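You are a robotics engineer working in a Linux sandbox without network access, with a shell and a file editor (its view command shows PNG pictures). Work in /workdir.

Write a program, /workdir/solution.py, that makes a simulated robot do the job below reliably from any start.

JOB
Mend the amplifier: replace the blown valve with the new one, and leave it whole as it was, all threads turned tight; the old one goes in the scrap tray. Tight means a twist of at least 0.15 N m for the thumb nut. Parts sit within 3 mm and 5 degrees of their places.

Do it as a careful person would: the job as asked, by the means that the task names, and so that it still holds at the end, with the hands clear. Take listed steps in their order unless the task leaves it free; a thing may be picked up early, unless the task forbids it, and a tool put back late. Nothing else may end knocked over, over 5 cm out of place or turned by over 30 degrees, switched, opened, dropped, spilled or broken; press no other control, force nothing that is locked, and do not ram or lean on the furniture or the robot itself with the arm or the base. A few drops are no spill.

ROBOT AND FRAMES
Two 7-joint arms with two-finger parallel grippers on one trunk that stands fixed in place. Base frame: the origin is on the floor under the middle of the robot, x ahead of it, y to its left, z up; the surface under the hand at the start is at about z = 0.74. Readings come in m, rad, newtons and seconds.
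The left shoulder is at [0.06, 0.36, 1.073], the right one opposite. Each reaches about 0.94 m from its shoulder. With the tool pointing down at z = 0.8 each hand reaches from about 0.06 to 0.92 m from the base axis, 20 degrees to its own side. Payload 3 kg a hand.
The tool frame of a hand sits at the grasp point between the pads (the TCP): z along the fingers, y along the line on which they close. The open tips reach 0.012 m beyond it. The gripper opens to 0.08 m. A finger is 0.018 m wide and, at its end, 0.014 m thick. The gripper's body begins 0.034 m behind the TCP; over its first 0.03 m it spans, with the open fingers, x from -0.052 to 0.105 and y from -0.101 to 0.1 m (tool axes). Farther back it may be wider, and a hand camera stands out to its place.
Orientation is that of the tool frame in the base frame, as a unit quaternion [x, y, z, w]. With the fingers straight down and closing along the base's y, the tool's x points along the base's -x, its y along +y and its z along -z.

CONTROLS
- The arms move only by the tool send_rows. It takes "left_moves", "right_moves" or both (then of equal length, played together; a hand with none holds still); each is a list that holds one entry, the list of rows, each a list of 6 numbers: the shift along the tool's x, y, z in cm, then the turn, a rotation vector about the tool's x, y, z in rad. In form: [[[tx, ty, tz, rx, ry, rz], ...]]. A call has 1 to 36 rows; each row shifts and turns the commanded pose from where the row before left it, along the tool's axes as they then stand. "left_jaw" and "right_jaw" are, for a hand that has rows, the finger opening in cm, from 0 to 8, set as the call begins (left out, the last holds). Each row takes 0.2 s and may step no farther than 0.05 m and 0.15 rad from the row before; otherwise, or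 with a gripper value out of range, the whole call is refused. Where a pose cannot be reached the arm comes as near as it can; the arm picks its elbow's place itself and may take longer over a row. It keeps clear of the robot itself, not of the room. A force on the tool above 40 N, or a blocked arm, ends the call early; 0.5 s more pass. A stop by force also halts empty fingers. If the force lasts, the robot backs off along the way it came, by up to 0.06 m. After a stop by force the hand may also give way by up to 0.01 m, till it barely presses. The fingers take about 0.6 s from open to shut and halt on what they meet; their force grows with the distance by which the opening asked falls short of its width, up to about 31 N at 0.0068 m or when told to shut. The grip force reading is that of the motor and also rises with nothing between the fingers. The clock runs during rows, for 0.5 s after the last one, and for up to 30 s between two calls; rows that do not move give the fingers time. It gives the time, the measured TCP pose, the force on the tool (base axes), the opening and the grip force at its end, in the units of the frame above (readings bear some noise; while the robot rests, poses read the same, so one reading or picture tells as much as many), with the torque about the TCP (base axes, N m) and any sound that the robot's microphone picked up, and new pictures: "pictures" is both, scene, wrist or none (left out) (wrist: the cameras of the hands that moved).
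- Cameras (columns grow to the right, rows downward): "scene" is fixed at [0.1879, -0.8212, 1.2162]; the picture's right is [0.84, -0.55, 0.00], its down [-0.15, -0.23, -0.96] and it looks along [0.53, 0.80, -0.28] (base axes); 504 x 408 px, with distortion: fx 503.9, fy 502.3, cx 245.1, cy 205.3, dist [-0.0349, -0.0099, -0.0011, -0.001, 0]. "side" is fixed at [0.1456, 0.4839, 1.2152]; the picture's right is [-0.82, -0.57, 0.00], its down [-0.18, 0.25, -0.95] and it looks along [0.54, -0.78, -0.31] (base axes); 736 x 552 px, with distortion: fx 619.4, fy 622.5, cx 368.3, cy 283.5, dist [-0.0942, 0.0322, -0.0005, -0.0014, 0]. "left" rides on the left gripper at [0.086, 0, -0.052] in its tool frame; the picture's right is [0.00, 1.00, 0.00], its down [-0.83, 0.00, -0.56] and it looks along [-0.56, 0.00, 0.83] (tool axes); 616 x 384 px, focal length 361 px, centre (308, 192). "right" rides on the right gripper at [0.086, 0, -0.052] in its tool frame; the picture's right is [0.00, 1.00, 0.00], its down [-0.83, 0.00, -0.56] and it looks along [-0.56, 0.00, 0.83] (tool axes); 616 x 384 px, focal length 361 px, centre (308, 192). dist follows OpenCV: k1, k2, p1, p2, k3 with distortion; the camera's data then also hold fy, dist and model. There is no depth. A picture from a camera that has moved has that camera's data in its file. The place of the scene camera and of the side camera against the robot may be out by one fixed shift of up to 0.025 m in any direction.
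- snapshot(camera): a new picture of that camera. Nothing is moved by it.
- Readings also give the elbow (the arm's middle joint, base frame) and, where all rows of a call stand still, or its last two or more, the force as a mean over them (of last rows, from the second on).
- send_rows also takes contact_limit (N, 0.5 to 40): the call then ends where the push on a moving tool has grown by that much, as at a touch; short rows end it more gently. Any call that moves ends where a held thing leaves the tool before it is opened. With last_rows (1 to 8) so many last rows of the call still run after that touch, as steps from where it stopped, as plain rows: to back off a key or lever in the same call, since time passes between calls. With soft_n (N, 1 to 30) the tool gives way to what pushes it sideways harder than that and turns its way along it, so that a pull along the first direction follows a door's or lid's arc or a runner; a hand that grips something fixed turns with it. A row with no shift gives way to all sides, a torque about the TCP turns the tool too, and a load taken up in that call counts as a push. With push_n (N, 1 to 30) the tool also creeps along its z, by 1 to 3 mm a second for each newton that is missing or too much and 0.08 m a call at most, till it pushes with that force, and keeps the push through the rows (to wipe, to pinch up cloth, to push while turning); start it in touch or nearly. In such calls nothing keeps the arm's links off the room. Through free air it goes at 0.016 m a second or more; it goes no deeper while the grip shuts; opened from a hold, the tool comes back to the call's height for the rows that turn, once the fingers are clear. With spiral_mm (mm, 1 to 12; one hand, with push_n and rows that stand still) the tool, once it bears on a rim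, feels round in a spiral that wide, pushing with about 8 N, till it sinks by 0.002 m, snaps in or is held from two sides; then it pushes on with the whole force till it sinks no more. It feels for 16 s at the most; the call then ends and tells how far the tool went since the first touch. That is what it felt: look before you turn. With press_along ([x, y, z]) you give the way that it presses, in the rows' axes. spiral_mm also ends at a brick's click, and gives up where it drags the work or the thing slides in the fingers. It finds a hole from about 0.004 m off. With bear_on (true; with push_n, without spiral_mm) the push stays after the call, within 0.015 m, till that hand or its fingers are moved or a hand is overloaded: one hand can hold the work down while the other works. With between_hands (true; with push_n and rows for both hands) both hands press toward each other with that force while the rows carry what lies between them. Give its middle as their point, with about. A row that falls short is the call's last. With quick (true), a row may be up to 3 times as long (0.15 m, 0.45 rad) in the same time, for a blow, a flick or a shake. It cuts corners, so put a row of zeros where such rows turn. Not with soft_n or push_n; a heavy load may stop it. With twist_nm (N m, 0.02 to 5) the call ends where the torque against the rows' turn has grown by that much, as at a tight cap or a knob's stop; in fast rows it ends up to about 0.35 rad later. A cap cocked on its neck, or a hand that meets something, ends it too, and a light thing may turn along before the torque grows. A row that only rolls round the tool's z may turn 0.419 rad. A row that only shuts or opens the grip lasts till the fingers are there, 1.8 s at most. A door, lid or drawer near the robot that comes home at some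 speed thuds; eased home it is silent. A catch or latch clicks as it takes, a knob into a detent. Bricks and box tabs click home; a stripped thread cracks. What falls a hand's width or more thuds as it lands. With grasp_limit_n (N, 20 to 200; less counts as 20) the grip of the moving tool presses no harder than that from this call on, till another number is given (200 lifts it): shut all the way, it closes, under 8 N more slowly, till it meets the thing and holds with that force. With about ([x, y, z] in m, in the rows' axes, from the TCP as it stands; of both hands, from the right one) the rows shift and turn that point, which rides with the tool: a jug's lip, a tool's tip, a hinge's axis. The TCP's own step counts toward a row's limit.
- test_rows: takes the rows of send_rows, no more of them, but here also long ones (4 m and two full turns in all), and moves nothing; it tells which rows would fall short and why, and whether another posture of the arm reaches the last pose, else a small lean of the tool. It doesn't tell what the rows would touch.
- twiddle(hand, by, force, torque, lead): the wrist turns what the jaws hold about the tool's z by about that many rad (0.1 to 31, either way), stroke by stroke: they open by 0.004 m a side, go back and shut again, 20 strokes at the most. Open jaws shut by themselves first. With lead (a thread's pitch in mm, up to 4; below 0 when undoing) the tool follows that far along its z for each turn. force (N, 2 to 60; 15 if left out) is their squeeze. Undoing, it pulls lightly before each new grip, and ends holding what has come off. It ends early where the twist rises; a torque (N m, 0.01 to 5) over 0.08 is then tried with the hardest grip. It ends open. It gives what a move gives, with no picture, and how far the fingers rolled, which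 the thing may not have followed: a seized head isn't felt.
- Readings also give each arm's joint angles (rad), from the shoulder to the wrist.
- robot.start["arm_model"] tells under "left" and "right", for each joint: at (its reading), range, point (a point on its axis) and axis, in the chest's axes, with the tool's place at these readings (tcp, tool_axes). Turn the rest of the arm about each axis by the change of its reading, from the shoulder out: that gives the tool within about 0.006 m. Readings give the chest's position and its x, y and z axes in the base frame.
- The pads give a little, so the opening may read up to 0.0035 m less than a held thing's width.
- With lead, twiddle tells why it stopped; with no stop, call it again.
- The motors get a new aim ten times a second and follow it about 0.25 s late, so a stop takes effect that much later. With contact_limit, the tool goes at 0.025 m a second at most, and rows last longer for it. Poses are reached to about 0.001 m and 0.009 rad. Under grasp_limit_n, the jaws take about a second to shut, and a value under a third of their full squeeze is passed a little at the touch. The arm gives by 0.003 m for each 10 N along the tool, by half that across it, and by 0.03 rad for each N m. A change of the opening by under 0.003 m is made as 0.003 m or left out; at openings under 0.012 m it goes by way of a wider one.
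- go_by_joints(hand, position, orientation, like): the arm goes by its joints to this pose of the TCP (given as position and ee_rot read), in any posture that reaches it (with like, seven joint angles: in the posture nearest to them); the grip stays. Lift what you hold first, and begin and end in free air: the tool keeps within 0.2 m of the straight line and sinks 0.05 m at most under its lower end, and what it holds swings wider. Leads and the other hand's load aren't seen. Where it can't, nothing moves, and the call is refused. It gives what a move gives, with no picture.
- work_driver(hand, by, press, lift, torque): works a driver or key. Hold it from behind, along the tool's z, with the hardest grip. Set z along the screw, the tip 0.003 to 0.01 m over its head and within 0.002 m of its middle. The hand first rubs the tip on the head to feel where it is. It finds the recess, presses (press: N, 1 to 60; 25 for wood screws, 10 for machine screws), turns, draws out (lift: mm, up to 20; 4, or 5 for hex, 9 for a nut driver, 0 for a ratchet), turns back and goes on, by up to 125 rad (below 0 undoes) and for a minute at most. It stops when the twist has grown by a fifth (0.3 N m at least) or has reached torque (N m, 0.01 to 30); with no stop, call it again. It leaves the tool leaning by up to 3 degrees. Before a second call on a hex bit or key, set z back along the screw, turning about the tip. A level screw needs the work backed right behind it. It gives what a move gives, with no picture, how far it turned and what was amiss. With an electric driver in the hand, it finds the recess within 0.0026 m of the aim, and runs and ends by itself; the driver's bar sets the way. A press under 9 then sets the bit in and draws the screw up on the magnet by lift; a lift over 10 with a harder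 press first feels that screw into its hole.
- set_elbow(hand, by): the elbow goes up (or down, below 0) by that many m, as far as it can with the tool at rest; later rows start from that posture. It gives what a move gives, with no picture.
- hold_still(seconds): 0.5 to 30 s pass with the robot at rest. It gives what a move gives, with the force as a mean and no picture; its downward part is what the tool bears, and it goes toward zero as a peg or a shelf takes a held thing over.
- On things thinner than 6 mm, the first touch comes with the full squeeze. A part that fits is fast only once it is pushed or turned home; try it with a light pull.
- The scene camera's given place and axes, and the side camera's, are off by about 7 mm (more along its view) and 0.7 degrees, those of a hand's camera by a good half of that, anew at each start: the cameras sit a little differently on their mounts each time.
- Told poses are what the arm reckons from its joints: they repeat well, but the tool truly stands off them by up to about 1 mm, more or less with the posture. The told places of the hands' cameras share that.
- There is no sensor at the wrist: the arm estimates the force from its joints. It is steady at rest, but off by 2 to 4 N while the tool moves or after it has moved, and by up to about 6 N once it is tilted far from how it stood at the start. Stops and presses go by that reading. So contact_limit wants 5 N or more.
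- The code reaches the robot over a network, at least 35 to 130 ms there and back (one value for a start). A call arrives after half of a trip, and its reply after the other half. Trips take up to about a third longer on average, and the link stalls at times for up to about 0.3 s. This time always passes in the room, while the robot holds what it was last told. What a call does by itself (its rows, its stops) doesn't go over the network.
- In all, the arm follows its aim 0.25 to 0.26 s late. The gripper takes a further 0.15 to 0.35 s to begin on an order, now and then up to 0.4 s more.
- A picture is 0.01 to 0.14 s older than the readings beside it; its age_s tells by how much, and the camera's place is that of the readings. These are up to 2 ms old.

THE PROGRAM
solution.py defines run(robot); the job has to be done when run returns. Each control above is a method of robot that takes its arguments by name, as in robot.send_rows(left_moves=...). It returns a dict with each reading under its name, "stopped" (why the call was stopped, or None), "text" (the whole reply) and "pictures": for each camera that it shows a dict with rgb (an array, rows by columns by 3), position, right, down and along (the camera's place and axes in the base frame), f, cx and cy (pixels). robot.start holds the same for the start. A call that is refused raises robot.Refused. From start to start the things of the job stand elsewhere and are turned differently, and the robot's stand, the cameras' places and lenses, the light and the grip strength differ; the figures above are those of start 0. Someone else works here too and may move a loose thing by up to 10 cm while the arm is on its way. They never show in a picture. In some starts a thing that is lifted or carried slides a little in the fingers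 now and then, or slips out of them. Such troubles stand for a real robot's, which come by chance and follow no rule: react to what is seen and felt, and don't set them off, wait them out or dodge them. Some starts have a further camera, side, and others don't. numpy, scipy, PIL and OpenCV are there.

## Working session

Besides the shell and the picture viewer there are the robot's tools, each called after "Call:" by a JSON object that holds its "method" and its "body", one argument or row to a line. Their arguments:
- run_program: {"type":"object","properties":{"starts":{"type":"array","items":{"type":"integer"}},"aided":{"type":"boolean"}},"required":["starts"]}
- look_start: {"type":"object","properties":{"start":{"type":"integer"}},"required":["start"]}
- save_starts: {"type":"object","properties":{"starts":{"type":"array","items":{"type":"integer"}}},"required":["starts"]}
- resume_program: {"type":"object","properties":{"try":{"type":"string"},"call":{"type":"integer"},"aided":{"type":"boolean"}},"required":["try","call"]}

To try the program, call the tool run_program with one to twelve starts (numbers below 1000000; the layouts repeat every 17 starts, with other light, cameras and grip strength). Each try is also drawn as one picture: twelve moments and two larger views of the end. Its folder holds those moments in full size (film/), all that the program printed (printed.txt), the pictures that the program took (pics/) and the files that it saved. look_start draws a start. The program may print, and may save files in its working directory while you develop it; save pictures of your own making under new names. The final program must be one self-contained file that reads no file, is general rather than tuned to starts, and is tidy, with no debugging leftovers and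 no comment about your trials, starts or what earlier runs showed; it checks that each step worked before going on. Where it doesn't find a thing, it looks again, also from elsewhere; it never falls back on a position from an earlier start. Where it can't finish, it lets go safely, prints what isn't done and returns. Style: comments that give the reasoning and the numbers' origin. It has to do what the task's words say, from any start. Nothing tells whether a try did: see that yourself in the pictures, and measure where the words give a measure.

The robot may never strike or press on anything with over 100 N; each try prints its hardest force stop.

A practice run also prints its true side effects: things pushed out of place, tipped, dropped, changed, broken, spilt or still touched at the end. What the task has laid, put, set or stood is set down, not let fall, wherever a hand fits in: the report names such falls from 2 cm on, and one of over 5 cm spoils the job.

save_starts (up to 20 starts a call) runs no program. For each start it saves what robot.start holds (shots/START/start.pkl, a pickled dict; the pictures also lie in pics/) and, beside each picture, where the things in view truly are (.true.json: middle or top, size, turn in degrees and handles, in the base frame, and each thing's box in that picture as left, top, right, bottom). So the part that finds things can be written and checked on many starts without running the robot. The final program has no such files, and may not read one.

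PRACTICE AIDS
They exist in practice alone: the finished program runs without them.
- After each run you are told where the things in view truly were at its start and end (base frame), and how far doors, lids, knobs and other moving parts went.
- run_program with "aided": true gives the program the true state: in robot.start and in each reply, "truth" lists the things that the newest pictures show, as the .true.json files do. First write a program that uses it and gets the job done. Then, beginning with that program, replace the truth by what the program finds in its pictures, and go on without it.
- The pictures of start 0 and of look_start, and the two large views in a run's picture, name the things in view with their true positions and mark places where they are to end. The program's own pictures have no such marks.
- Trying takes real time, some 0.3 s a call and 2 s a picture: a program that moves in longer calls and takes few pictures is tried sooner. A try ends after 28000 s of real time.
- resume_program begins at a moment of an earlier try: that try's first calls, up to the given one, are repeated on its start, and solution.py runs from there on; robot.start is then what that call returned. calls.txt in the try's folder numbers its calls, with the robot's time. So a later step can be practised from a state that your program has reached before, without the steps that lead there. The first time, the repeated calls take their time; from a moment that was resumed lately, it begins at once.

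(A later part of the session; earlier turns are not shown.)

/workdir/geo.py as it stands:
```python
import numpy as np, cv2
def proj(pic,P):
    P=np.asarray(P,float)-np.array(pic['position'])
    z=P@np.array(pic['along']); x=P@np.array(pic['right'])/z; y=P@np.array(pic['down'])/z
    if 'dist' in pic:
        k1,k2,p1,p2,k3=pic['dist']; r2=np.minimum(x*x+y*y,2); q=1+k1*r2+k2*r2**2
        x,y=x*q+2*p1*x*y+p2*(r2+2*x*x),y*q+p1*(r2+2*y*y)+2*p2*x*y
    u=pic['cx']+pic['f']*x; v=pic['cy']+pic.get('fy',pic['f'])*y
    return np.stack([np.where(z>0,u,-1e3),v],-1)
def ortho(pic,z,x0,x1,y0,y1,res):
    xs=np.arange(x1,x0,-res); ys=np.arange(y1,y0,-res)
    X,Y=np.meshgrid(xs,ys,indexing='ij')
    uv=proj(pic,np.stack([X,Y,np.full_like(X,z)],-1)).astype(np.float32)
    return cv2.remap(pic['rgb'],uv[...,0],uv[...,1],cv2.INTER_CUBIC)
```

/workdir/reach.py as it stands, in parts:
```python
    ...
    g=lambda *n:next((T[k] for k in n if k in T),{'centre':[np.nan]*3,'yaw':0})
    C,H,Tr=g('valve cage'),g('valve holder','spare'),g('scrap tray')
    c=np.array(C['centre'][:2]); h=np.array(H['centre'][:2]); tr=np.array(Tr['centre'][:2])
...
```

```bash
cd /workdir; sed -E 's/stopped in row ([0-9]+).*/STOP \1/; s/ right / /; s/ T=\[[^]]*\]//' runs/014_start0/log.txt | grep -v "valve \[0.706, -0.15" | grep -v " fine " | cut -c1-250
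```

```text
t=715.2 go[0.7057, -0.2391, 1.03] p=[0.7058, -0.2391, 1.0304] yaw=-1.568 q=[-0.3, 0.4, 0.5, 1.7, -0.2, 1.1, 1.9] el=1.33 F=[-1.1, -1.5, -2.3] o=0.0288 g=31.0 
t=719.1 go[0.52, -0.12, 1.03] p=[0.5199, -0.1199, 1.0291] yaw=-2.945 q=[-1.1, 0.6, 1.7, 2.2, -0.7, 1.2, -2.3] el=1.33 F=[-0.5, -1.8, 0.2] o=0.0288 g=31.0 
t=721.3 go[0.5517, -0.1108, 0.9099] p=[0.5523, -0.1109, 0.9096] yaw=-2.926 q=[-0.8, 0.5, 1.2, 2.5, -2.5, 0.7, -0.8] el=1.33 F=[-1.1, -3.0, 0.7] o=0.0288 g=30.8 
t=725.9 go[0.5517, -0.1108, 0.8099] p=[0.5513, -0.1108, 0.8091] yaw=-2.926 q=[-0.6, 0.8, 1.0, 2.4, -2.7, 0.9, -0.8] el=1.26 F=[-1.7, -2.6, 1.6] o=0.0288 g=31.1 
t=729.6 go[0.5517, -0.1108, 0.7749] p=[0.5517, -0.1106, 0.7862] yaw=-2.934 q=[-0.5, 0.9, 0.9, 2.4, -2.8, 1.0, -0.8] el=1.24 F=[-1.9, -2.3, 1.3] o=0.0288 g=30.8 STOP 15
     blown valve [0.571, -0.107, 0.774] -168.0 58 [0.736, 0.812]
     scrap tray [0.565, -0.108, 0.757] -78.0 0 [0.74, 0.775]
t=731.1 jaw0.05 p=[0.5517, -0.1104, 0.786] yaw=-2.934 q=[-0.5, 0.9, 0.9, 2.4, -2.8, 1.0, -0.8] el=1.24 F=[-1.6, -1.7, 0.9] o=0.0499 g=0.1 
     blown valve [0.567, -0.108, 0.76] 67.0 92 [0.741, 0.778]
     scrap tray [0.565, -0.108, 0.757] -78.0 0 [0.74, 0.775]
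t=732.6 go[0.5517, -0.1104, 0.936] p=[0.5517, -0.1112, 0.9353] yaw=-2.937 q=[-0.8, 0.4, 1.3, 2.5, -2.5, 0.7, -0.8] el=1.35 F=[-1.4, -0.4, 0.4] o=0.0499 g=0.0 
t=734.8 go[0.55, -0.11, 1.0] p=[0.5495, -0.1095, 1.0008] yaw=-2.931 q=[-0.9, 0.6, 1.5, 2.1, -0.7, 1.1, -2.4] el=1.33 F=[-0.3, -2.2, -0.2] o=0.0499 g=0.0 
PROBE 90
t=737.1 go[0.706, -0.24, 0.95] p=[0.7061, -0.2384, 0.9504] yaw=1.571 q=[-0.6, 0.7, 0.9, 1.7, -0.6, 1.0, -1.0] el=1.29 F=[-0.3, -1.2, -0.3] o=0.0499 g=0.0 
t=738.0 go[0.706, -0.24, 0.9] p=[0.7061, -0.2397, 0.8995] yaw=1.571 q=[-0.5, 0.7, 0.8, 1.8, -0.6, 1.0, -1.0] el=1.27 F=[0.4, -1.3, -0.3] o=0.0499 g=0.1 
t=741.2 go[0.706, -0.24, 0.855] p=[0.7064, -0.2402, 0.8553] yaw=1.571 q=[-0.5, 0.8, 0.8, 1.8, -0.7, 0.9, -1.0] el=1.25 F=[-0.6, -2.3, 1.2] o=0.0499 g=0.0 
t=742.5 go[0.706, -0.24, 0.95] p=[0.7063, -0.2405, 0.9507] yaw=1.572 q=[-0.6, 0.7, 0.9, 1.7, -0.6, 1.0, -1.0] el=1.29 F=[-1.2, -1.5, -1.8] o=0.0499 g=0.0 
PROBE 55
t=743.7 go[0.706, -0.24, 0.95] p=[0.706, -0.2395, 0.95] yaw=0.959 q=[-0.5, 0.6, 0.8, 1.7, -0.5, 1.0, -0.5] el=1.30 F=[0.0, -1.9, -0.5] o=0.0499 g=0.1 
t=744.7 go[0.706, -0.24, 0.9] p=[0.7059, -0.2395, 0.9004] yaw=0.963 q=[-0.4, 0.7, 0.7, 1.8, -0.5, 0.9, -0.5] el=1.28 F=[0.1, -1.1, 2.0] o=0.0499 g=0.0 
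t=747.7 go[0.706, -0.24, 0.855] p=[0.7063, -0.2399, 0.8543] yaw=0.963 q=[-0.4, 0.7, 0.7, 1.8, -0.6, 0.9, -0.4] el=1.26 F=[-0.3, -0.6, -0.3] o=0.0499 g=0.0 
t=749.0 go[0.706, -0.24, 0.95] p=[0.7061, -0.2405, 0.9499] yaw=0.953 q=[-0.5, 0.6, 0.8, 1.7, -0.5, 1.0, -0.5] el=1.30 F=[-0.7, -1.8, -2.1] o=0.0499 g=0.2 
PROBE 45
t=750.0 go[0.706, -0.24, 0.95] p=[0.7068, -0.2397, 0.95] yaw=0.780 q=[-0.5, 0.6, 0.8, 1.7, -0.5, 1.0, -0.3] el=1.30 F=[0.1, -1.5, -1.1] o=0.0499 g=0.1 
t=751.0 go[0.706, -0.24, 0.9] p=[0.7055, -0.2393, 0.9] yaw=0.789 q=[-0.4, 0.7, 0.7, 1.8, -0.5, 0.9, -0.3] el=1.28 F=[0.8, -1.5, -0.1] o=0.0499 g=0.1 
t=754.0 go[0.706, -0.24, 0.855] p=[0.7057, -0.2396, 0.8556] yaw=0.789 q=[-0.4, 0.7, 0.7, 1.8, -0.6, 0.8, -0.3] el=1.27 F=[-0.2, -1.2, 1.0] o=0.0499 g=0.1 
t=755.3 go[0.706, -0.24, 0.95] p=[0.7052, -0.241, 0.9501] yaw=0.789 q=[-0.5, 0.6, 0.8, 1.7, -0.5, 1.0, -0.3] el=1.30 F=[-0.4, -1.2, -0.8] o=0.0499 g=0.0 
PROBE 35
t=756.2 go[0.706, -0.24, 0.95] p=[0.7059, -0.2388, 0.9504] yaw=0.609 q=[-0.4, 0.6, 0.7, 1.7, -0.4, 1.0, -0.2] el=1.30 F=[-2.3, -2.2, 0.0] o=0.0499 g=0.0 
t=757.2 go[0.706, -0.24, 0.9] p=[0.7061, -0.2397, 0.9005] yaw=0.614 q=[-0.4, 0.6, 0.7, 1.8, -0.5, 0.9, -0.1] el=1.29 F=[-0.1, -0.9, 0.4] o=0.0499 g=0.1 
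t=761.0 go[0.706, -0.24, 0.855] p=[0.7062, -0.2405, 0.8556] yaw=0.611 q=[-0.4, 0.7, 0.6, 1.8, -0.6, 0.8, -0.1] el=1.26 F=[0.4, -0.2, 0.6] o=0.0499 g=0.1 
t=762.2 go[0.706, -0.24, 0.95] p=[0.7061, -0.24, 0.95] yaw=0.603 q=[-0.4, 0.6, 0.7, 1.7, -0.4, 1.0, -0.2] el=1.30 F=[-0.3, -2.0, 0.1] o=0.0499 g=0.0 
PROBE 25
t=763.2 go[0.706, -0.24, 0.95] p=[0.7061, -0.2403, 0.9499] yaw=0.436 q=[-0.4, 0.6, 0.7, 1.7, -0.4, 1.0, 0.0] el=1.31 F=[0.0, -1.3, 0.9] o=0.0499 g=0.0 
t=764.4 go[0.706, -0.24, 0.9] p=[0.7056, -0.2399, 0.8994] yaw=0.438 q=[-0.4, 0.6, 0.7, 1.8, -0.5, 0.9, 0.0] el=1.29 F=[0.0, -2.0, 0.9] o=0.0499 g=0.1 
t=767.6 go[0.706, -0.24, 0.855] p=[0.7064, -0.2407, 0.8585] yaw=0.438 q=[-0.4, 0.7, 0.6, 1.8, -0.5, 0.8, 0.1] el=1.27 F=[0.7, -1.2, 1.3] o=0.0499 g=0.0 STOP 12
t=768.9 go[0.706, -0.24, 0.95] p=[0.7054, -0.2403, 0.9495] yaw=0.438 q=[-0.4, 0.6, 0.7, 1.7, -0.4, 1.0, -0.0] el=1.31 F=[0.2, -1.6, -1.0] o=0.0499 g=0.1 
PROBE -35
t=770.4 go[0.706, -0.24, 0.95] p=[0.7055, -0.2402, 0.9499] yaw=-0.616 q=[-0.3, 0.5, 0.5, 1.8, -0.3, 1.0, 1.0] el=1.31 F=[-1.7, -1.8, -0.3] o=0.0499 g=0.0 
t=771.3 go[0.706, -0.24, 0.9] p=[0.7062, -0.2399, 0.8997] yaw=-0.609 q=[-0.2, 0.6, 0.5, 1.8, -0.3, 0.9, 1.0] el=1.30 F=[0.1, -2.8, -0.2] o=0.0499 g=0.0 
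t=774.4 go[0.706, -0.24, 0.855] p=[0.7064, -0.2401, 0.8558] yaw=-0.611 q=[-0.2, 0.7, 0.4, 1.8, -0.4, 0.8, 1.0] el=1.28 F=[-0.7, -2.8, 0.4] o=0.0499 g=0.0 
t=775.6 go[0.706, -0.24, 0.95] p=[0.7066, -0.2403, 0.9506] yaw=-0.609 q=[-0.3, 0.5, 0.5, 1.8, -0.3, 1.0, 1.0] el=1.31 F=[-0.4, -0.8, 0.7] o=0.0499 g=0.1 
PROBE -45
t=776.6 go[0.706, -0.24, 0.95] p=[0.7066, -0.2392, 0.9506] yaw=-0.786 q=[-0.2, 0.5, 0.5, 1.8, -0.3, 1.0, 1.1] el=1.31 F=[-0.3, -0.9, -1.2] o=0.0499 g=0.1 
t=777.5 go[0.706, -0.24, 0.9] p=[0.706, -0.2399, 0.8999] yaw=-0.781 q=[-0.2, 0.6, 0.4, 1.8, -0.3, 0.9, 1.2] el=1.30 F=[0.1, -2.0, 1.8] o=0.0499 g=0.1 
t=780.6 go[0.706, -0.24, 0.855] p=[0.7059, -0.2401, 0.8557] yaw=-0.781 q=[-0.2, 0.7, 0.4, 1.8, -0.4, 0.8, 1.2] el=1.28 F=[0.0, -2.5, 2.3] o=0.0499 g=0.0 
t=781.8 go[0.706, -0.24, 0.95] p=[0.7059, -0.2402, 0.9508] yaw=-0.790 q=[-0.2, 0.5, 0.5, 1.8, -0.3, 0.9, 1.1] el=1.32 F=[-0.6, -3.1, 0.5] o=0.0499 g=0.0 
PROBE -55
t=782.8 go[0.706, -0.24, 0.95] p=[0.706, -0.2404, 0.9508] yaw=-0.956 q=[-0.2, 0.5, 0.4, 1.8, -0.2, 0.9, 1.3] el=1.32 F=[0.3, -2.3, -0.1] o=0.0499 g=0.1 
t=783.8 go[0.706, -0.24, 0.9] p=[0.7059, -0.2405, 0.8999] yaw=-0.965 q=[-0.2, 0.6, 0.4, 1.8, -0.3, 0.9, 1.3] el=1.30 F=[-0.7, -3.5, 1.1] o=0.0499 g=0.1 
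t=789.1 go[0.706, -0.24, 0.855] p=[0.706, -0.2403, 0.8544] yaw=-0.956 q=[-0.2, 0.6, 0.4, 1.8, -0.3, 0.8, 1.3] el=1.28 F=[-0.2, -1.2, 0.9] o=0.0499 g=0.0 
t=790.4 go[0.706, -0.24, 0.95] p=[0.7058, -0.2403, 0.9495] yaw=-0.956 q=[-0.2, 0.5, 0.4, 1.8, -0.2, 0.9, 1.3] el=1.32 F=[0.4, -1.3, -1.2] o=0.0499 g=0.1 
t=793.1 go[0.554, -0.271, 0.973] p=[0.5545, -0.27, 0.9734] yaw=0.681 q=[-0.7, -0.0, 0.9, 2.3, -0.0, 0.8, -0.5] el=1.39 F=[-0.2, -2.1, -0.3] o=0.0499 g=0.1 
t=795.1 go[0.554, -0.271, 0.873] p=[0.5538, -0.2718, 0.8729] yaw=0.681 q=[-0.6, 0.3, 0.7, 2.4, -0.4, 0.6, -0.2] el=1.36 F=[-0.4, -1.8, -0.6] o=0.0499 g=0.0 
t=798.6 go[0.554, -0.271, 0.823] p=[0.5536, -0.2706, 0.8235] yaw=0.681 q=[-0.5, 0.4, 0.6, 2.4, -0.5, 0.5, -0.1] el=1.33 F=[0.0, -1.8, 1.4] o=0.0499 g=0.1 
t=800.3 jaw0 p=[0.5536, -0.2707, 0.8233] yaw=0.683 q=[-0.5, 0.4, 0.6, 2.4, -0.5, 0.5, -0.1] el=1.33 F=[-0.4, -2.7, 0.4] o=0.0275 g=31.0 
t=801.6 go[0.554, -0.271, 0.853] p=[0.5537, -0.2712, 0.8524] yaw=0.683 q=[-0.6, 0.3, 0.7, 2.4, -0.4, 0.6, -0.2] el=1.35 F=[-0.4, -1.7, -2.3] o=0.0275 g=31.4 
t=804.2 go[0.554, -0.271, 1.033] p=[0.5551, -0.2711, 1.0318] yaw=0.683 q=[-0.7, -0.1, 0.9, 2.3, 0.1, 1.0, -0.6] el=1.39 F=[-1.0, -2.2, -1.9] o=0.0275 g=30.7 
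     valve [0.556, -0.271, 1.003] -101.0 0 [0.956, 1.049]
t=806.5 go[0.706, -0.24, 1.03] p=[0.7062, -0.2404, 1.0308] yaw=0.869 q=[-0.5, 0.5, 0.8, 1.7, -0.4, 1.2, -0.4] el=1.32 F=[-1.0, -2.0, -2.3] o=0.0275 g=31.6 
TRY 0 0 0
t=807.9 go[0.706, -0.24, 0.89] p=[0.7055, -0.2399, 0.8912] yaw=0.869 q=[-0.4, 0.7, 0.7, 1.8, -0.6, 0.9, -0.4] el=1.28 F=[0.0, -1.2, -0.8] o=0.0273 g=30.4 
     valve [0.707, -0.24, 0.861] -87.0 0 [0.815, 0.907]
t=813.4 go[0.706, -0.24, 0.86] p=[0.7065, -0.2404, 0.8785] yaw=0.869 q=[-0.4, 0.7, 0.7, 1.8, -0.6, 0.9, -0.3] el=1.27 F=[-1.5, -2.3, -0.3] o=0.0273 g=31.2 STOP 9
t=816.0 push10 p=[0.7062, -0.2402, 0.8676] yaw=0.871 q=[-0.4, 0.7, 0.7, 1.8, -0.6, 0.9, -0.3] el=1.27 F=[-5.0, -1.8, 10.0] o=0.0273 g=31.2 
     valve [0.707, -0.24, 0.839] -86.0 0 [0.792, 0.885]
t=818.6 push22 p=[0.7056, -0.24, 0.8664] yaw=0.869 q=[-0.4, 0.7, 0.7, 1.8, -0.6, 0.9, -0.3] el=1.27 F=[-12.0, -3.7, 24.1] o=0.0273 g=31.2 heard: snap
     valve [0.706, -0.24, 0.837] -86.0 0 [0.791, 0.884]
t=821.2 go[0.7056, -0.24, 0.8914] p=[0.7072, -0.2406, 0.881] yaw=0.869 q=[-0.4, 0.7, 0.7, 1.8, -0.6, 0.9, -0.4] el=1.28 F=[-1.2, -2.0, -2.2] o=0.0273 g=31.2 heard: pop
TRY 0 0 8
t=822.0 go[0.706, -0.24, 0.89] p=[0.7051, -0.24, 0.8894] yaw=1.015 q=[-0.4, 0.7, 0.7, 1.8, -0.6, 0.9, -0.5] el=1.28 F=[-0.3, -1.3, -2.0] o=0.0273 g=30.7 
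     valve [0.706, -0.24, 0.861] -78.0 1 [0.814, 0.907]
t=828.0 go[0.706, -0.24, 0.86] p=[0.7067, -0.2395, 0.8679] yaw=1.013 q=[-0.4, 0.7, 0.7, 1.8, -0.6, 0.9, -0.5] el=1.27 F=[0.7, -2.7, 0.0] o=0.0273 g=31.1 STOP 15
t=830.5 push10 p=[0.7065, -0.2397, 0.8675] yaw=1.015 q=[-0.4, 0.7, 0.7, 1.8, -0.6, 0.9, -0.5] el=1.27 F=[0.0, -2.7, 11.2] o=0.0273 g=31.0 
     valve [0.707, -0.239, 0.838] -78.0 1 [0.792, 0.885]
t=833.2 push22 p=[0.7057, -0.2401, 0.8663] yaw=1.012 q=[-0.4, 0.7, 0.7, 1.8, -0.6, 0.9, -0.5] el=1.27 F=[-8.1, -4.1, 21.7] o=0.0273 g=31.4 heard: snap
     valve [0.706, -0.24, 0.837] -78.0 0 [0.791, 0.884]
t=835.7 go[0.7057, -0.2401, 0.8913] p=[0.7062, -0.2393, 0.8804] yaw=1.012 q=[-0.4, 0.7, 0.7, 1.8, -0.6, 0.9, -0.5] el=1.27 F=[-0.4, -1.4, -0.4] o=0.0273 g=30.9 heard: pop
TRY 0 0 -15
t=836.7 go[0.706, -0.24, 0.89] p=[0.7062, -0.2404, 0.8898] yaw=0.618 q=[-0.4, 0.6, 0.6, 1.8, -0.5, 0.9, -0.1] el=1.28 F=[-0.6, -0.6, -2.0] o=0.0273 g=30.4 
     valve [0.706, -0.24, 0.861] -101.0 1 [0.814, 0.907]
t=840.9 go[0.706, -0.24, 0.86] p=[0.7063, -0.2402, 0.8675] yaw=0.611 q=[-0.4, 0.7, 0.6, 1.8, -0.5, 0.8, -0.1] el=1.27 F=[-0.5, 0.0, 2.3] o=0.0273 g=31.3 STOP 13
t=843.4 push10 p=[0.7063, -0.2402, 0.8673] yaw=0.611 q=[-0.4, 0.7, 0.6, 1.8, -0.5, 0.8, -0.1] el=1.27 F=[-1.8, 0.1, 9.6] o=0.0273 g=31.2 
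     valve [0.707, -0.24, 0.839] -101.0 1 [0.792, 0.885]
t=846.1 push22 p=[0.7056, -0.2398, 0.866] yaw=0.611 q=[-0.3, 0.7, 0.6, 1.8, -0.5, 0.8, -0.1] el=1.27 F=[-10.2, -3.3, 23.4] o=0.0273 g=30.7 heard: snap
     valve [0.706, -0.24, 0.837] -101.0 0 [0.791, 0.884]
t=848.6 go[0.7056, -0.2398, 0.891] p=[0.7052, -0.2401, 0.8811] yaw=0.611 q=[-0.4, 0.7, 0.6, 1.8, -0.5, 0.9, -0.1] el=1.28 F=[-0.4, -1.8, -1.3] o=0.0273 g=31.1 heard: pop
TRY 0 0 25
t=849.9 go[0.706, -0.24, 0.89] p=[0.7066, -0.2412, 0.8899] yaw=1.299 q=[-0.4, 0.7, 0.7, 1.8, -0.6, 0.9, -0.8] el=1.28 F=[-0.3, -2.1, -1.3] o=0.0273 g=31.2 
     valve [0.706, -0.24, 0.861] -61.0 0 [0.815, 0.907]
t=854.8 go[0.706, -0.24, 0.86] p=[0.7062, -0.2396, 0.8767] yaw=1.314 q=[-0.4, 0.7, 0.7, 1.8, -0.6, 0.9, -0.8] el=1.27 F=[1.0, -2.0, -0.4] o=0.0273 g=31.6 STOP 9
t=857.3 push10 p=[0.7062, -0.2396, 0.8767] yaw=1.317 q=[-0.4, 0.7, 0.7, 1.8, -0.6, 0.9, -0.8] el=1.27 F=[-0.2, -1.2, 9.6] o=0.0273 g=31.3 
     valve [0.706, -0.239, 0.848] -60.0 0 [0.802, 0.894]
t=860.0 push22 p=[0.7071, -0.2392, 0.8765] yaw=1.315 q=[-0.4, 0.7, 0.7, 1.8, -0.6, 0.9, -0.8] el=1.27 F=[-2.9, -1.5, 22.0] o=0.0275 g=31.0 
     valve [0.707, -0.239, 0.848] -60.0 1 [0.801, 0.895]
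t=862.5 go[0.7071, -0.2392, 0.9015] p=[0.7059, -0.2402, 0.8914] yaw=1.315 q=[-0.4, 0.7, 0.7, 1.8, -0.6, 0.9, -0.8] el=1.28 F=[0.5, -1.6, -1.9] o=0.0275 g=30.9 
TRY 0.001 0 0
t=863.5 go[0.707, -0.24, 0.89] p=[0.7076, -0.2398, 0.8898] yaw=0.875 q=[-0.4, 0.7, 0.6, 1.8, -0.5, 0.9, -0.4] el=1.28 F=[-0.4, -1.5, -0.8] o=0.0275 g=31.2 
     valve [0.708, -0.24, 0.862] -86.0 1 [0.815, 0.908]
t=869.3 go[0.707, -0.24, 0.86] p=[0.7065, -0.2405, 0.8672] yaw=0.878 q=[-0.4, 0.7, 0.6, 1.8, -0.5, 0.8, -0.4] el=1.27 F=[-1.9, -1.1, 1.1] o=0.0275 g=30.7 STOP 14
t=871.9 push10 p=[0.7069, -0.2404, 0.867] yaw=0.878 q=[-0.4, 0.7, 0.6, 1.8, -0.5, 0.8, -0.4] el=1.27 F=[-6.8, -1.6, 9.0] o=0.0275 g=30.8 
     valve [0.707, -0.24, 0.839] -86.0 1 [0.792, 0.885]
t=874.5 push22 p=[0.7059, -0.2397, 0.8655] yaw=0.878 q=[-0.4, 0.7, 0.6, 1.8, -0.5, 0.8, -0.4] el=1.27 F=[-11.9, -1.8, 19.5] o=0.0275 g=31.0 heard: snap
     valve [0.706, -0.24, 0.837] -86.0 0 [0.791, 0.884]
t=877.1 go[0.7059, -0.2397, 0.8905] p=[0.707, -0.2403, 0.8804] yaw=0.875 q=[-0.4, 0.7, 0.6, 1.8, -0.5, 0.9, -0.4] el=1.28 F=[-0.2, -2.1, -1.3] o=0.0275 g=31.7 heard: pop
TRY 0 0.002 0
t=877.8 go[0.706, -0.238, 0.89] p=[0.7057, -0.2383, 0.8903] yaw=0.878 q=[-0.4, 0.6, 0.6, 1.8, -0.5, 0.9, -0.4] el=1.28 F=[-0.8, -1.7, -0.5] o=0.0275 g=31.5 
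     valve [0.706, -0.238, 0.862] -86.0 1 [0.815, 0.908]
t=883.9 go[0.706, -0.238, 0.86] p=[0.7066, -0.2386, 0.867] yaw=0.869 q=[-0.3, 0.7, 0.6, 1.8, -0.5, 0.8, -0.4] el=1.27 F=[-0.3, -2.2, -0.1] o=0.0275 g=31.0 STOP 15
t=886.4 push10 p=[0.7069, -0.2386, 0.8666] yaw=0.875 q=[-0.3, 0.7, 0.6, 1.8, -0.5, 0.8, -0.4] el=1.28 F=[-1.7, -3.6, 10.2] o=0.0275 g=31.1 
     valve [0.707, -0.239, 0.838] -86.0 1 [0.792, 0.885]
t=889.1 push22 p=[0.706, -0.2394, 0.8655] yaw=0.874 q=[-0.3, 0.7, 0.6, 1.8, -0.5, 0.8, -0.4] el=1.27 F=[-10.8, -7.9, 24.6] o=0.0275 g=30.7 heard: snap
     valve [0.706, -0.24, 0.837] -86.0 0 [0.791, 0.884]
t=891.6 go[0.706, -0.2394, 0.8905] p=[0.7057, -0.2374, 0.8793] yaw=0.874 q=[-0.3, 0.7, 0.6, 1.8, -0.5, 0.9, -0.4] el=1.28 F=[-1.2, -1.7, -1.0] o=0.0275 g=30.9 heard: pop
TRY -0.003 0 0
t=892.4 go[0.703, -0.24, 0.89] p=[0.7032, -0.2409, 0.8901] yaw=0.874 q=[-0.4, 0.6, 0.6, 1.8, -0.5, 0.9, -0.4] el=1.29 F=[-0.9, -1.0, -1.2] o=0.0275 g=31.3 
     valve [0.703, -0.24, 0.862] -85.0 2 [0.815, 0.909]
t=895.5 go[0.703, -0.24, 0.86] p=[0.7034, -0.2394, 0.8792] yaw=0.874 q=[-0.3, 0.6, 0.6, 1.8, -0.5, 0.8, -0.4] el=1.28 F=[0.2, -2.4, 0.0] o=0.0275 g=31.1 STOP 8
t=898.1 push10 p=[0.7049, -0.2396, 0.8667] yaw=0.874 q=[-0.3, 0.7, 0.6, 1.8, -0.5, 0.8, -0.4] el=1.28 F=[1.7, -2.2, 10.2] o=0.0275 g=31.7 
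     valve [0.705, -0.24, 0.839] -85.0 1 [0.792, 0.885]
t=900.7 push22 p=[0.7055, -0.2393, 0.8665] yaw=0.874 q=[-0.3, 0.7, 0.6, 1.8, -0.5, 0.8, -0.4] el=1.28 F=[-1.2, -2.6, 21.6] o=0.0275 g=31.1 
     valve [0.706, -0.239, 0.838] -85.0 1 [0.792, 0.885]
t=903.2 go[0.7055, -0.2393, 0.8915] p=[0.7028, -0.2392, 0.8809] yaw=0.874 q=[-0.3, 0.6, 0.6, 1.8, -0.5, 0.9, -0.4] el=1.28 F=[-0.5, -1.6, -0.7] o=0.0275 g=30.6 
TRY 0 0 0
t=904.0 go[0.706, -0.24, 0.89] p=[0.7066, -0.2405, 0.8898] yaw=0.874 q=[-0.3, 0.6, 0.6, 1.8, -0.4, 0.9, -0.4] el=1.29 F=[-0.1, -1.3, -1.1] o=0.0275 g=30.8 
     valve [0.706, -0.24, 0.862] -85.0 1 [0.816, 0.909]
t=908.6 go[0.706, -0.24, 0.86] p=[0.7054, -0.2403, 0.8669] yaw=0.874 q=[-0.3, 0.7, 0.6, 1.8, -0.5, 0.8, -0.4] el=1.28 F=[-0.5, -1.7, -0.2] o=0.0275 g=31.0 STOP 15
t=911.2 push10 p=[0.7063, -0.2396, 0.8665] yaw=0.874 q=[-0.3, 0.7, 0.6, 1.8, -0.5, 0.8, -0.4] el=1.28 F=[-5.1, -3.0, 11.2] o=0.0275 g=30.9 
     valve [0.706, -0.24, 0.838] -85.0 0 [0.792, 0.885]
t=913.9 push22 p=[0.706, -0.2396, 0.8654] yaw=0.874 q=[-0.3, 0.7, 0.6, 1.8, -0.5, 0.8, -0.4] el=1.28 F=[-12.8, -6.3, 23.5] o=0.0275 g=31.1 heard: snap
     valve [0.706, -0.24, 0.837] -85.0 0 [0.791, 0.884]
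t=916.4 go[0.706, -0.2396, 0.8904] p=[0.7059, -0.2398, 0.8794] yaw=0.874 q=[-0.3, 0.7, 0.6, 1.8, -0.5, 0.9, -0.4] el=1.28 F=[-0.2, -0.5, 0.1] o=0.0275 g=30.9 heard: pop
```

```bash
cd /workdir; cat > t_free.py <<'E'
import pickle,glob,cv2,numpy as np
from geo import *
rows=[]
for s in (1,3,4,7,9,11):
    ims=[]
    for f in sorted(glob.glob(f'runs/012_start{s}/p00[0-3]_left*.pkl')):
        p=pickle.load(open(f,'rb')); ims.append(ortho(p,0.74,0.1,0.9,-0.3,0.8,0.0025))
    rows.append(np.hstack(ims))
o=np.vstack([np.hstack(rows[i:i+2]) for i in (0,2,4)])
cv2.imwrite('v/o.png',o[:,:,::-1])
E
python3 t_free.py
```

```text
(no output)
```

View /workdir/v/o.png

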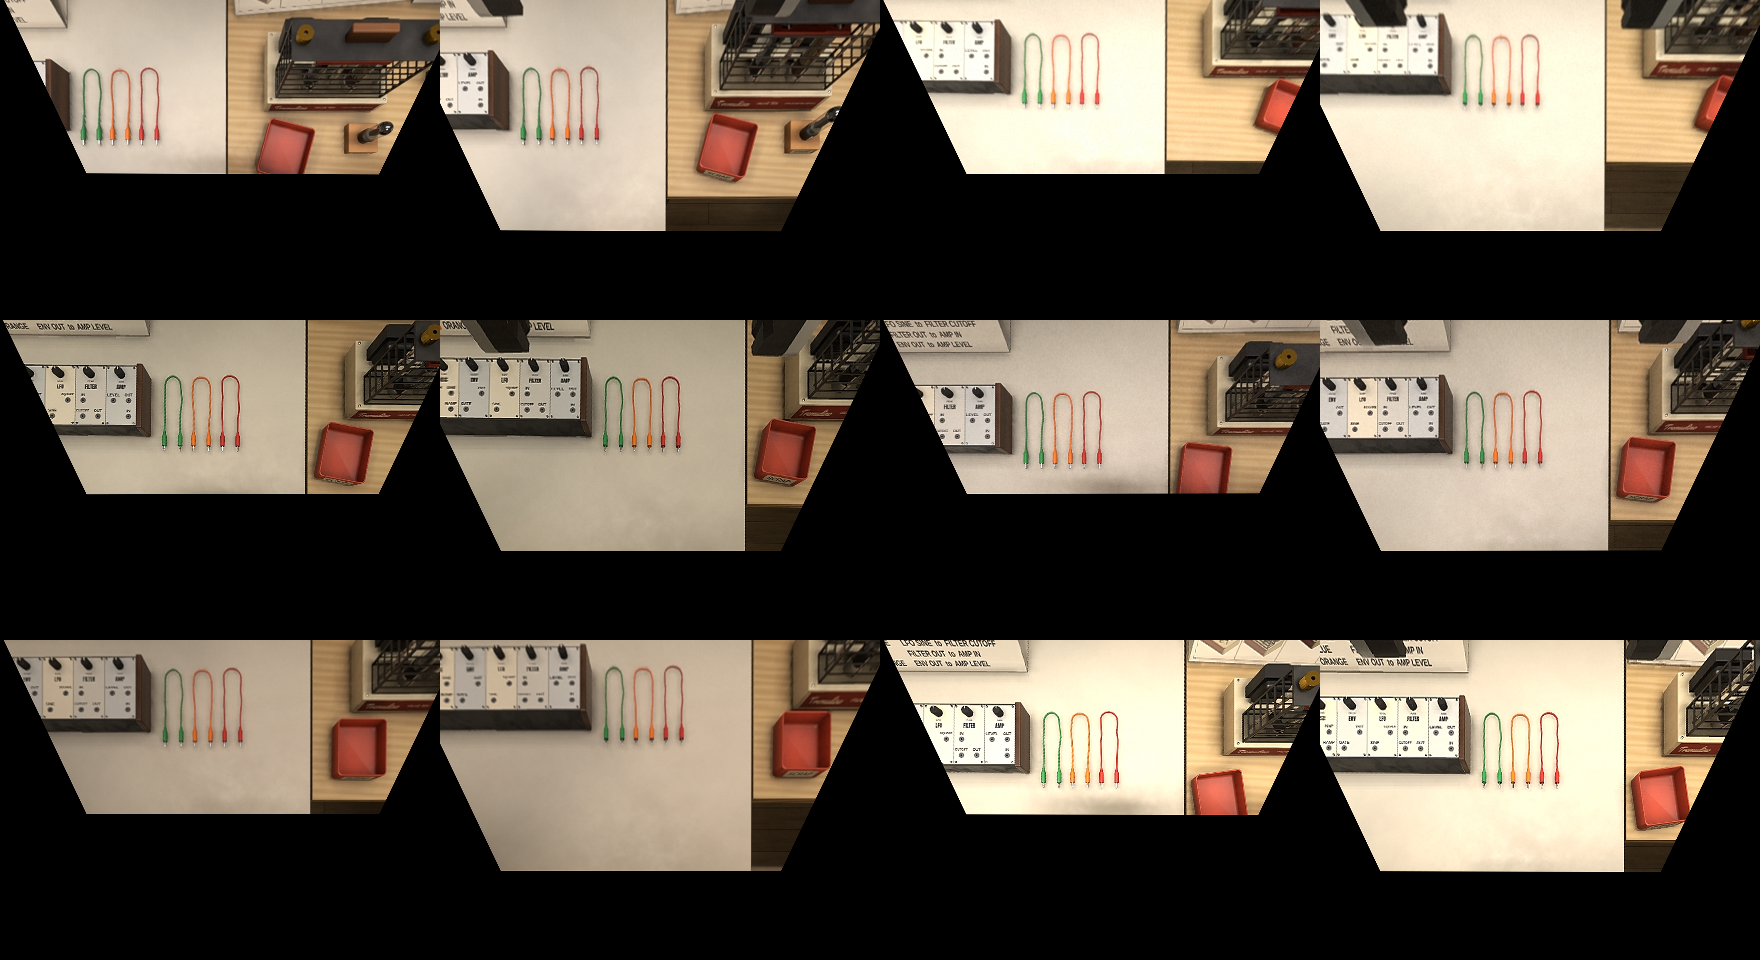

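```bash
cd /workdir; cat > t_free.py <<'E'
import pickle,glob,cv2,numpy as np
from geo import *
G=0.005
X,Y=np.meshgrid(np.arange(0.15,1.0,G),np.arange(-0.8,0.8,G),indexing='ij')
def bare(p):
    im=cv2.GaussianBlur(p['rgb'].astype(np.float32),(0,0),1.5)
    lg=np.log(im+25)
    g=np.sqrt((cv2.Sobel(lg,-1,1,0)**2+cv2.Sobel(lg,-1,0,1)**2).max(2))/8
    grey=im.mean(2)
    sm=((g<0.022)&(grey>0.5*np.percentile(grey,80))).astype(np.float32)
    sm[300:]=0
    sm=cv2.erode(sm,np.ones((3,3)))
    uv=proj(p,np.stack([X,Y,np.full_like(X,0.74)],-1)).astype(np.float32)
    m=(cv2.remap(sm,uv[...,0],uv[...,1],cv2.INTER_LINEAR)>0.99).astype(np.uint8)
    m=cv2.morphologyEx(m,cv2.MORPH_OPEN,np.ones((5,5),np.uint8))
    n,l,st,_=cv2.connectedComponentsWithStats(m,connectivity=4)
    ok=st[:,4]*G*G>0.025; ok[0]=False
    return ok[l],cv2.remap(p['rgb'],uv[...,0],uv[...,1],cv2.INTER_LINEAR)
ims=[]
for s in range(1,13):
    F=0;I=None
    for f in sorted(glob.glob(f'runs/012_start{s}/p00[0-3]_*.pkl')):
        m,im=bare(pickle.load(open(f,'rb'))); F=m|F
        I=im if I is None else np.where(I.sum(2,keepdims=True)>0,I,im)
    I=I.copy(); I[F>0]=I[F>0]//2+np.array([0,0,120],np.uint8)
    ims.append(cv2.resize(I[::-1,::-1,::-1],None,fx=1.8,fy=1.8))
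cv2.imwrite('v/o.png',np.vstack([np.hstack(ims[i:i+3]) for i in range(0,12,3)]))
E
python3 t_free.py
```

```text
(no output)
```

View /workdir/v/o.png

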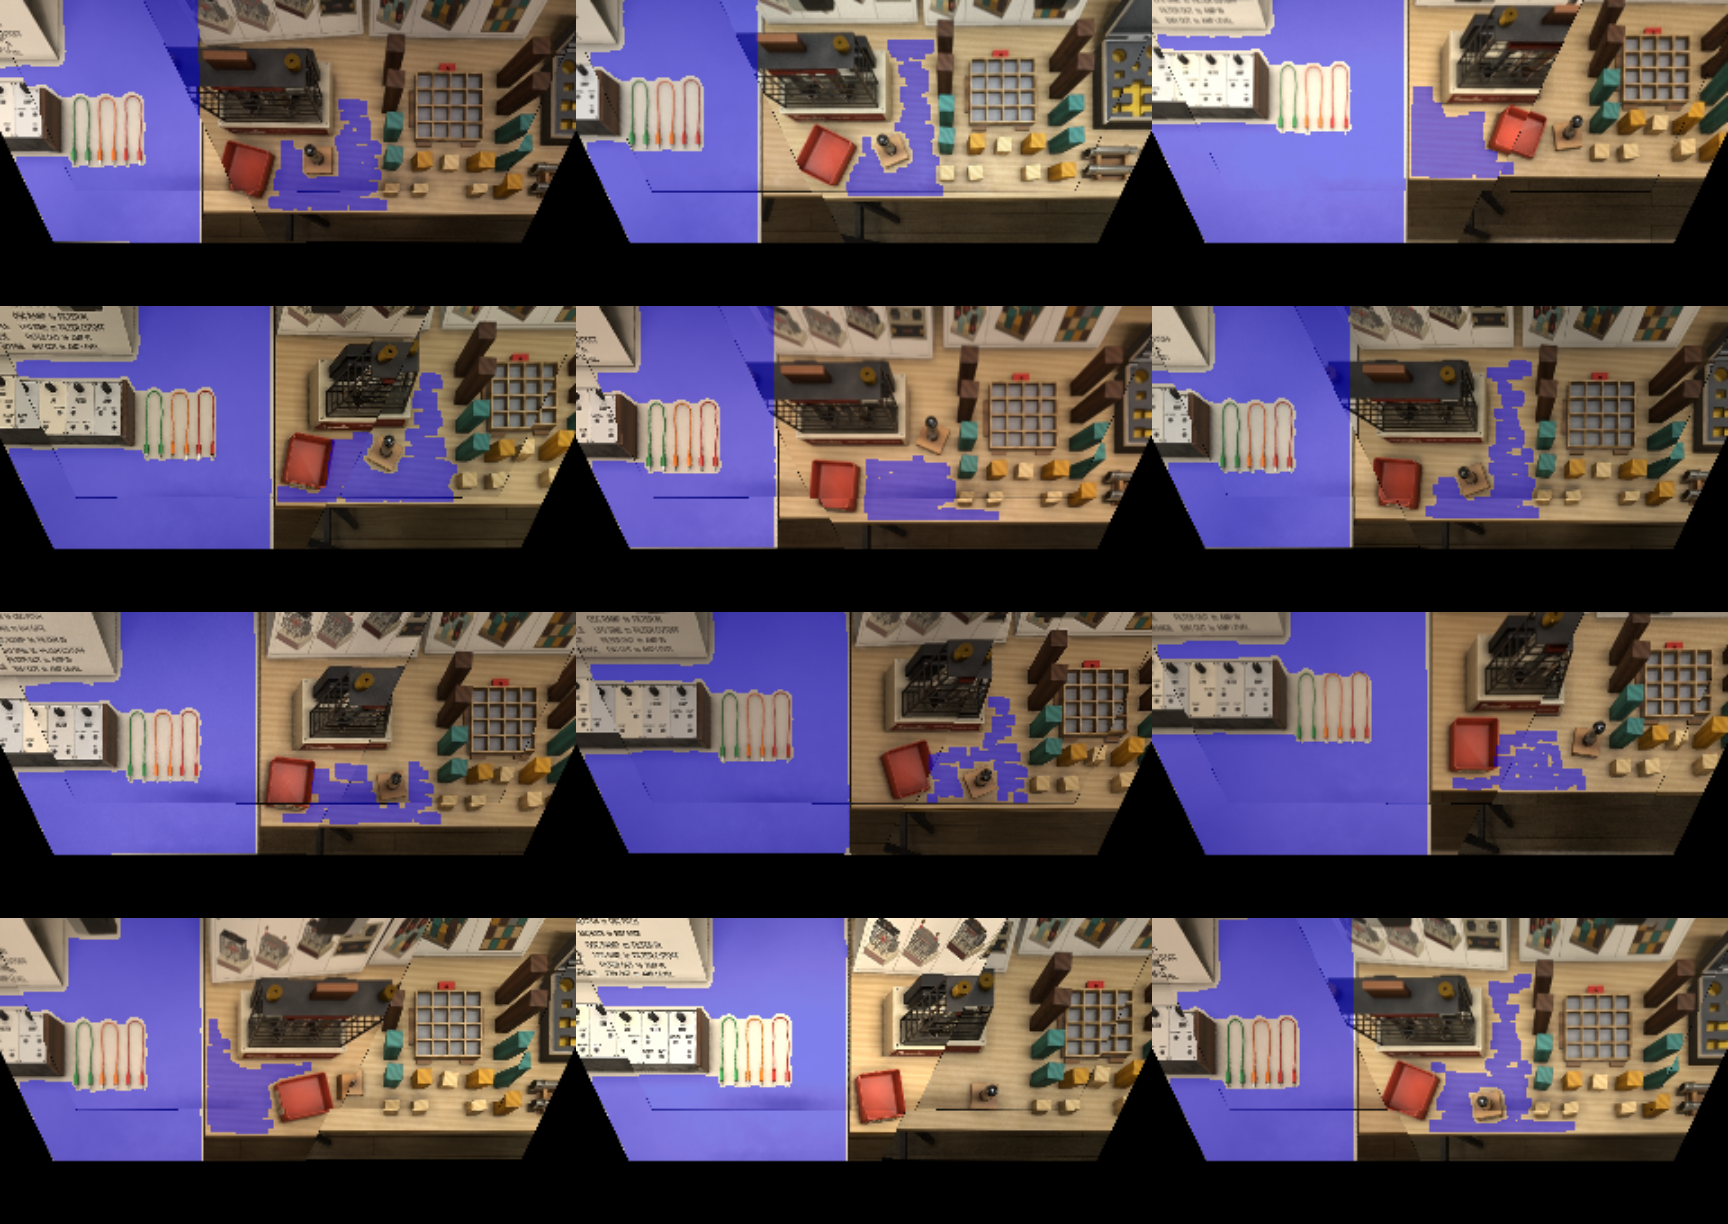

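```bash
cd /workdir; cat > t_col.py <<'E'
import pickle,glob,cv2,numpy as np
from geo import *
import collections
def samp(p,P):
    uv=proj(p,P); ok=(uv[:,0]>2)&(uv[:,0]<613)&(uv[:,1]>2)&(uv[:,1]<295)
    if ok.mean()<0.9: return None
    uv=uv[ok].round().astype(int); return np.median(p['rgb'][uv[:,1],uv[:,0]].astype(float),0)
a=np.linspace(0,6.28,24); ring=np.stack([np.cos(a),np.sin(a),0*a],1)
D=collections.defaultdict(list)
for s in range(1,13):
  for f in sorted(glob.glob(f'runs/012_start{s}/p0*_[lr]*.pkl')):
    p=pickle.load(open(f,'rb'))
    if 'held' in f or 'carry' in f: continue
    for t in p['truth']:
        c=np.array(t.get('centre',[0,0,0])); o=[]
        if t['name']=='thumb nut' and c[2]>0.91: o=[('nut',c+[0,0,.007]+ring*0.008)]
        if t['name']=='valve cage': o=[('handle',[c[0],c[1],.939]+ring*[0.002,0.02,0]),('plate',[c[0],c[1]+.06,.915]+ring*0.015),('white',[c[0]-.15,c[1]+.3,.74]+ring*0.03),('wood',[c[0]-.06,c[1]+.19,.74]+ring*0.02),('panel',[c[0]-.043,c[1],.765]+ring*[0,.08,0])]
        if t['name']=='scrap tray': o=[('tray',[c[0],c[1],.744]+ring*0.02)]
        if t['name']=='valve holder': o=[('holder',[c[0],c[1],.762]+ring*0.028)]
        for n,P in o:
            v=samp(p,P)
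            if v is not None: D[n].append([s,*v,np.log((v[0]+3)/(v[1]+3)),np.log((v[1]+3)/(v[2]+3))])
import sys
im=np.full((700,900,3),255,np.uint8)
cols=[(0,160,200),(0,60,140),(0,0,0),(200,200,200),(0,200,0),(200,0,200),(0,0,255),(255,100,0)]
for (n,v),c in zip(sorted(D.items(),key=lambda kv:['nut','handle','plate','white','wood','panel','tray','holder'].index(kv[0])),cols):
    v=np.array(v); print(n,len(v),'R',np.percentile(v[:,1],[0,50,100]).round(),'rg',np.percentile(v[:,4],[0,5,50,95,100]).round(2),'gb',np.percentile(v[:,5],[0,5,50,95,100]).round(2))
E
python3 t_col.py
```

```text
nut 111 R [ 46.  95. 186.] rg [0.07 0.21 0.33 0.39 0.49] gb [0.2  0.46 1.16 1.42 1.64]
handle 64 R [ 32. 100. 169.] rg [0.11 0.14 0.4  0.5  0.63] gb [0.09 0.16 0.37 0.56 0.67]
plate 69 R [25. 50. 74.] rg [0.   0.02 0.07 0.12 0.14] gb [0.02 0.04 0.08 0.14 0.15]
white 44 R [172. 206. 255.] rg [0.   0.01 0.08 0.11 0.11] gb [0.07 0.08 0.11 0.14 0.15]
wood 60 R [122. 186. 254.] rg [0.16 0.17 0.2  0.32 0.94] gb [0.2  0.28 0.33 0.38 0.4 ]
panel 100 R [ 57.  88. 215.] rg [0.06 0.12 0.5  0.98 1.05] gb [0.17 0.22 0.33 0.53 0.6 ]
tray 27 R [138. 173. 214.] rg [0.65 0.66 0.86 0.94 0.98] gb [0.13 0.18 0.26 0.33 0.34]
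holder 62 R [ 72. 122. 188.] rg [0.14 0.24 0.31 0.37 0.41] gb [0.17 0.32 0.39 0.47 0.51]
```

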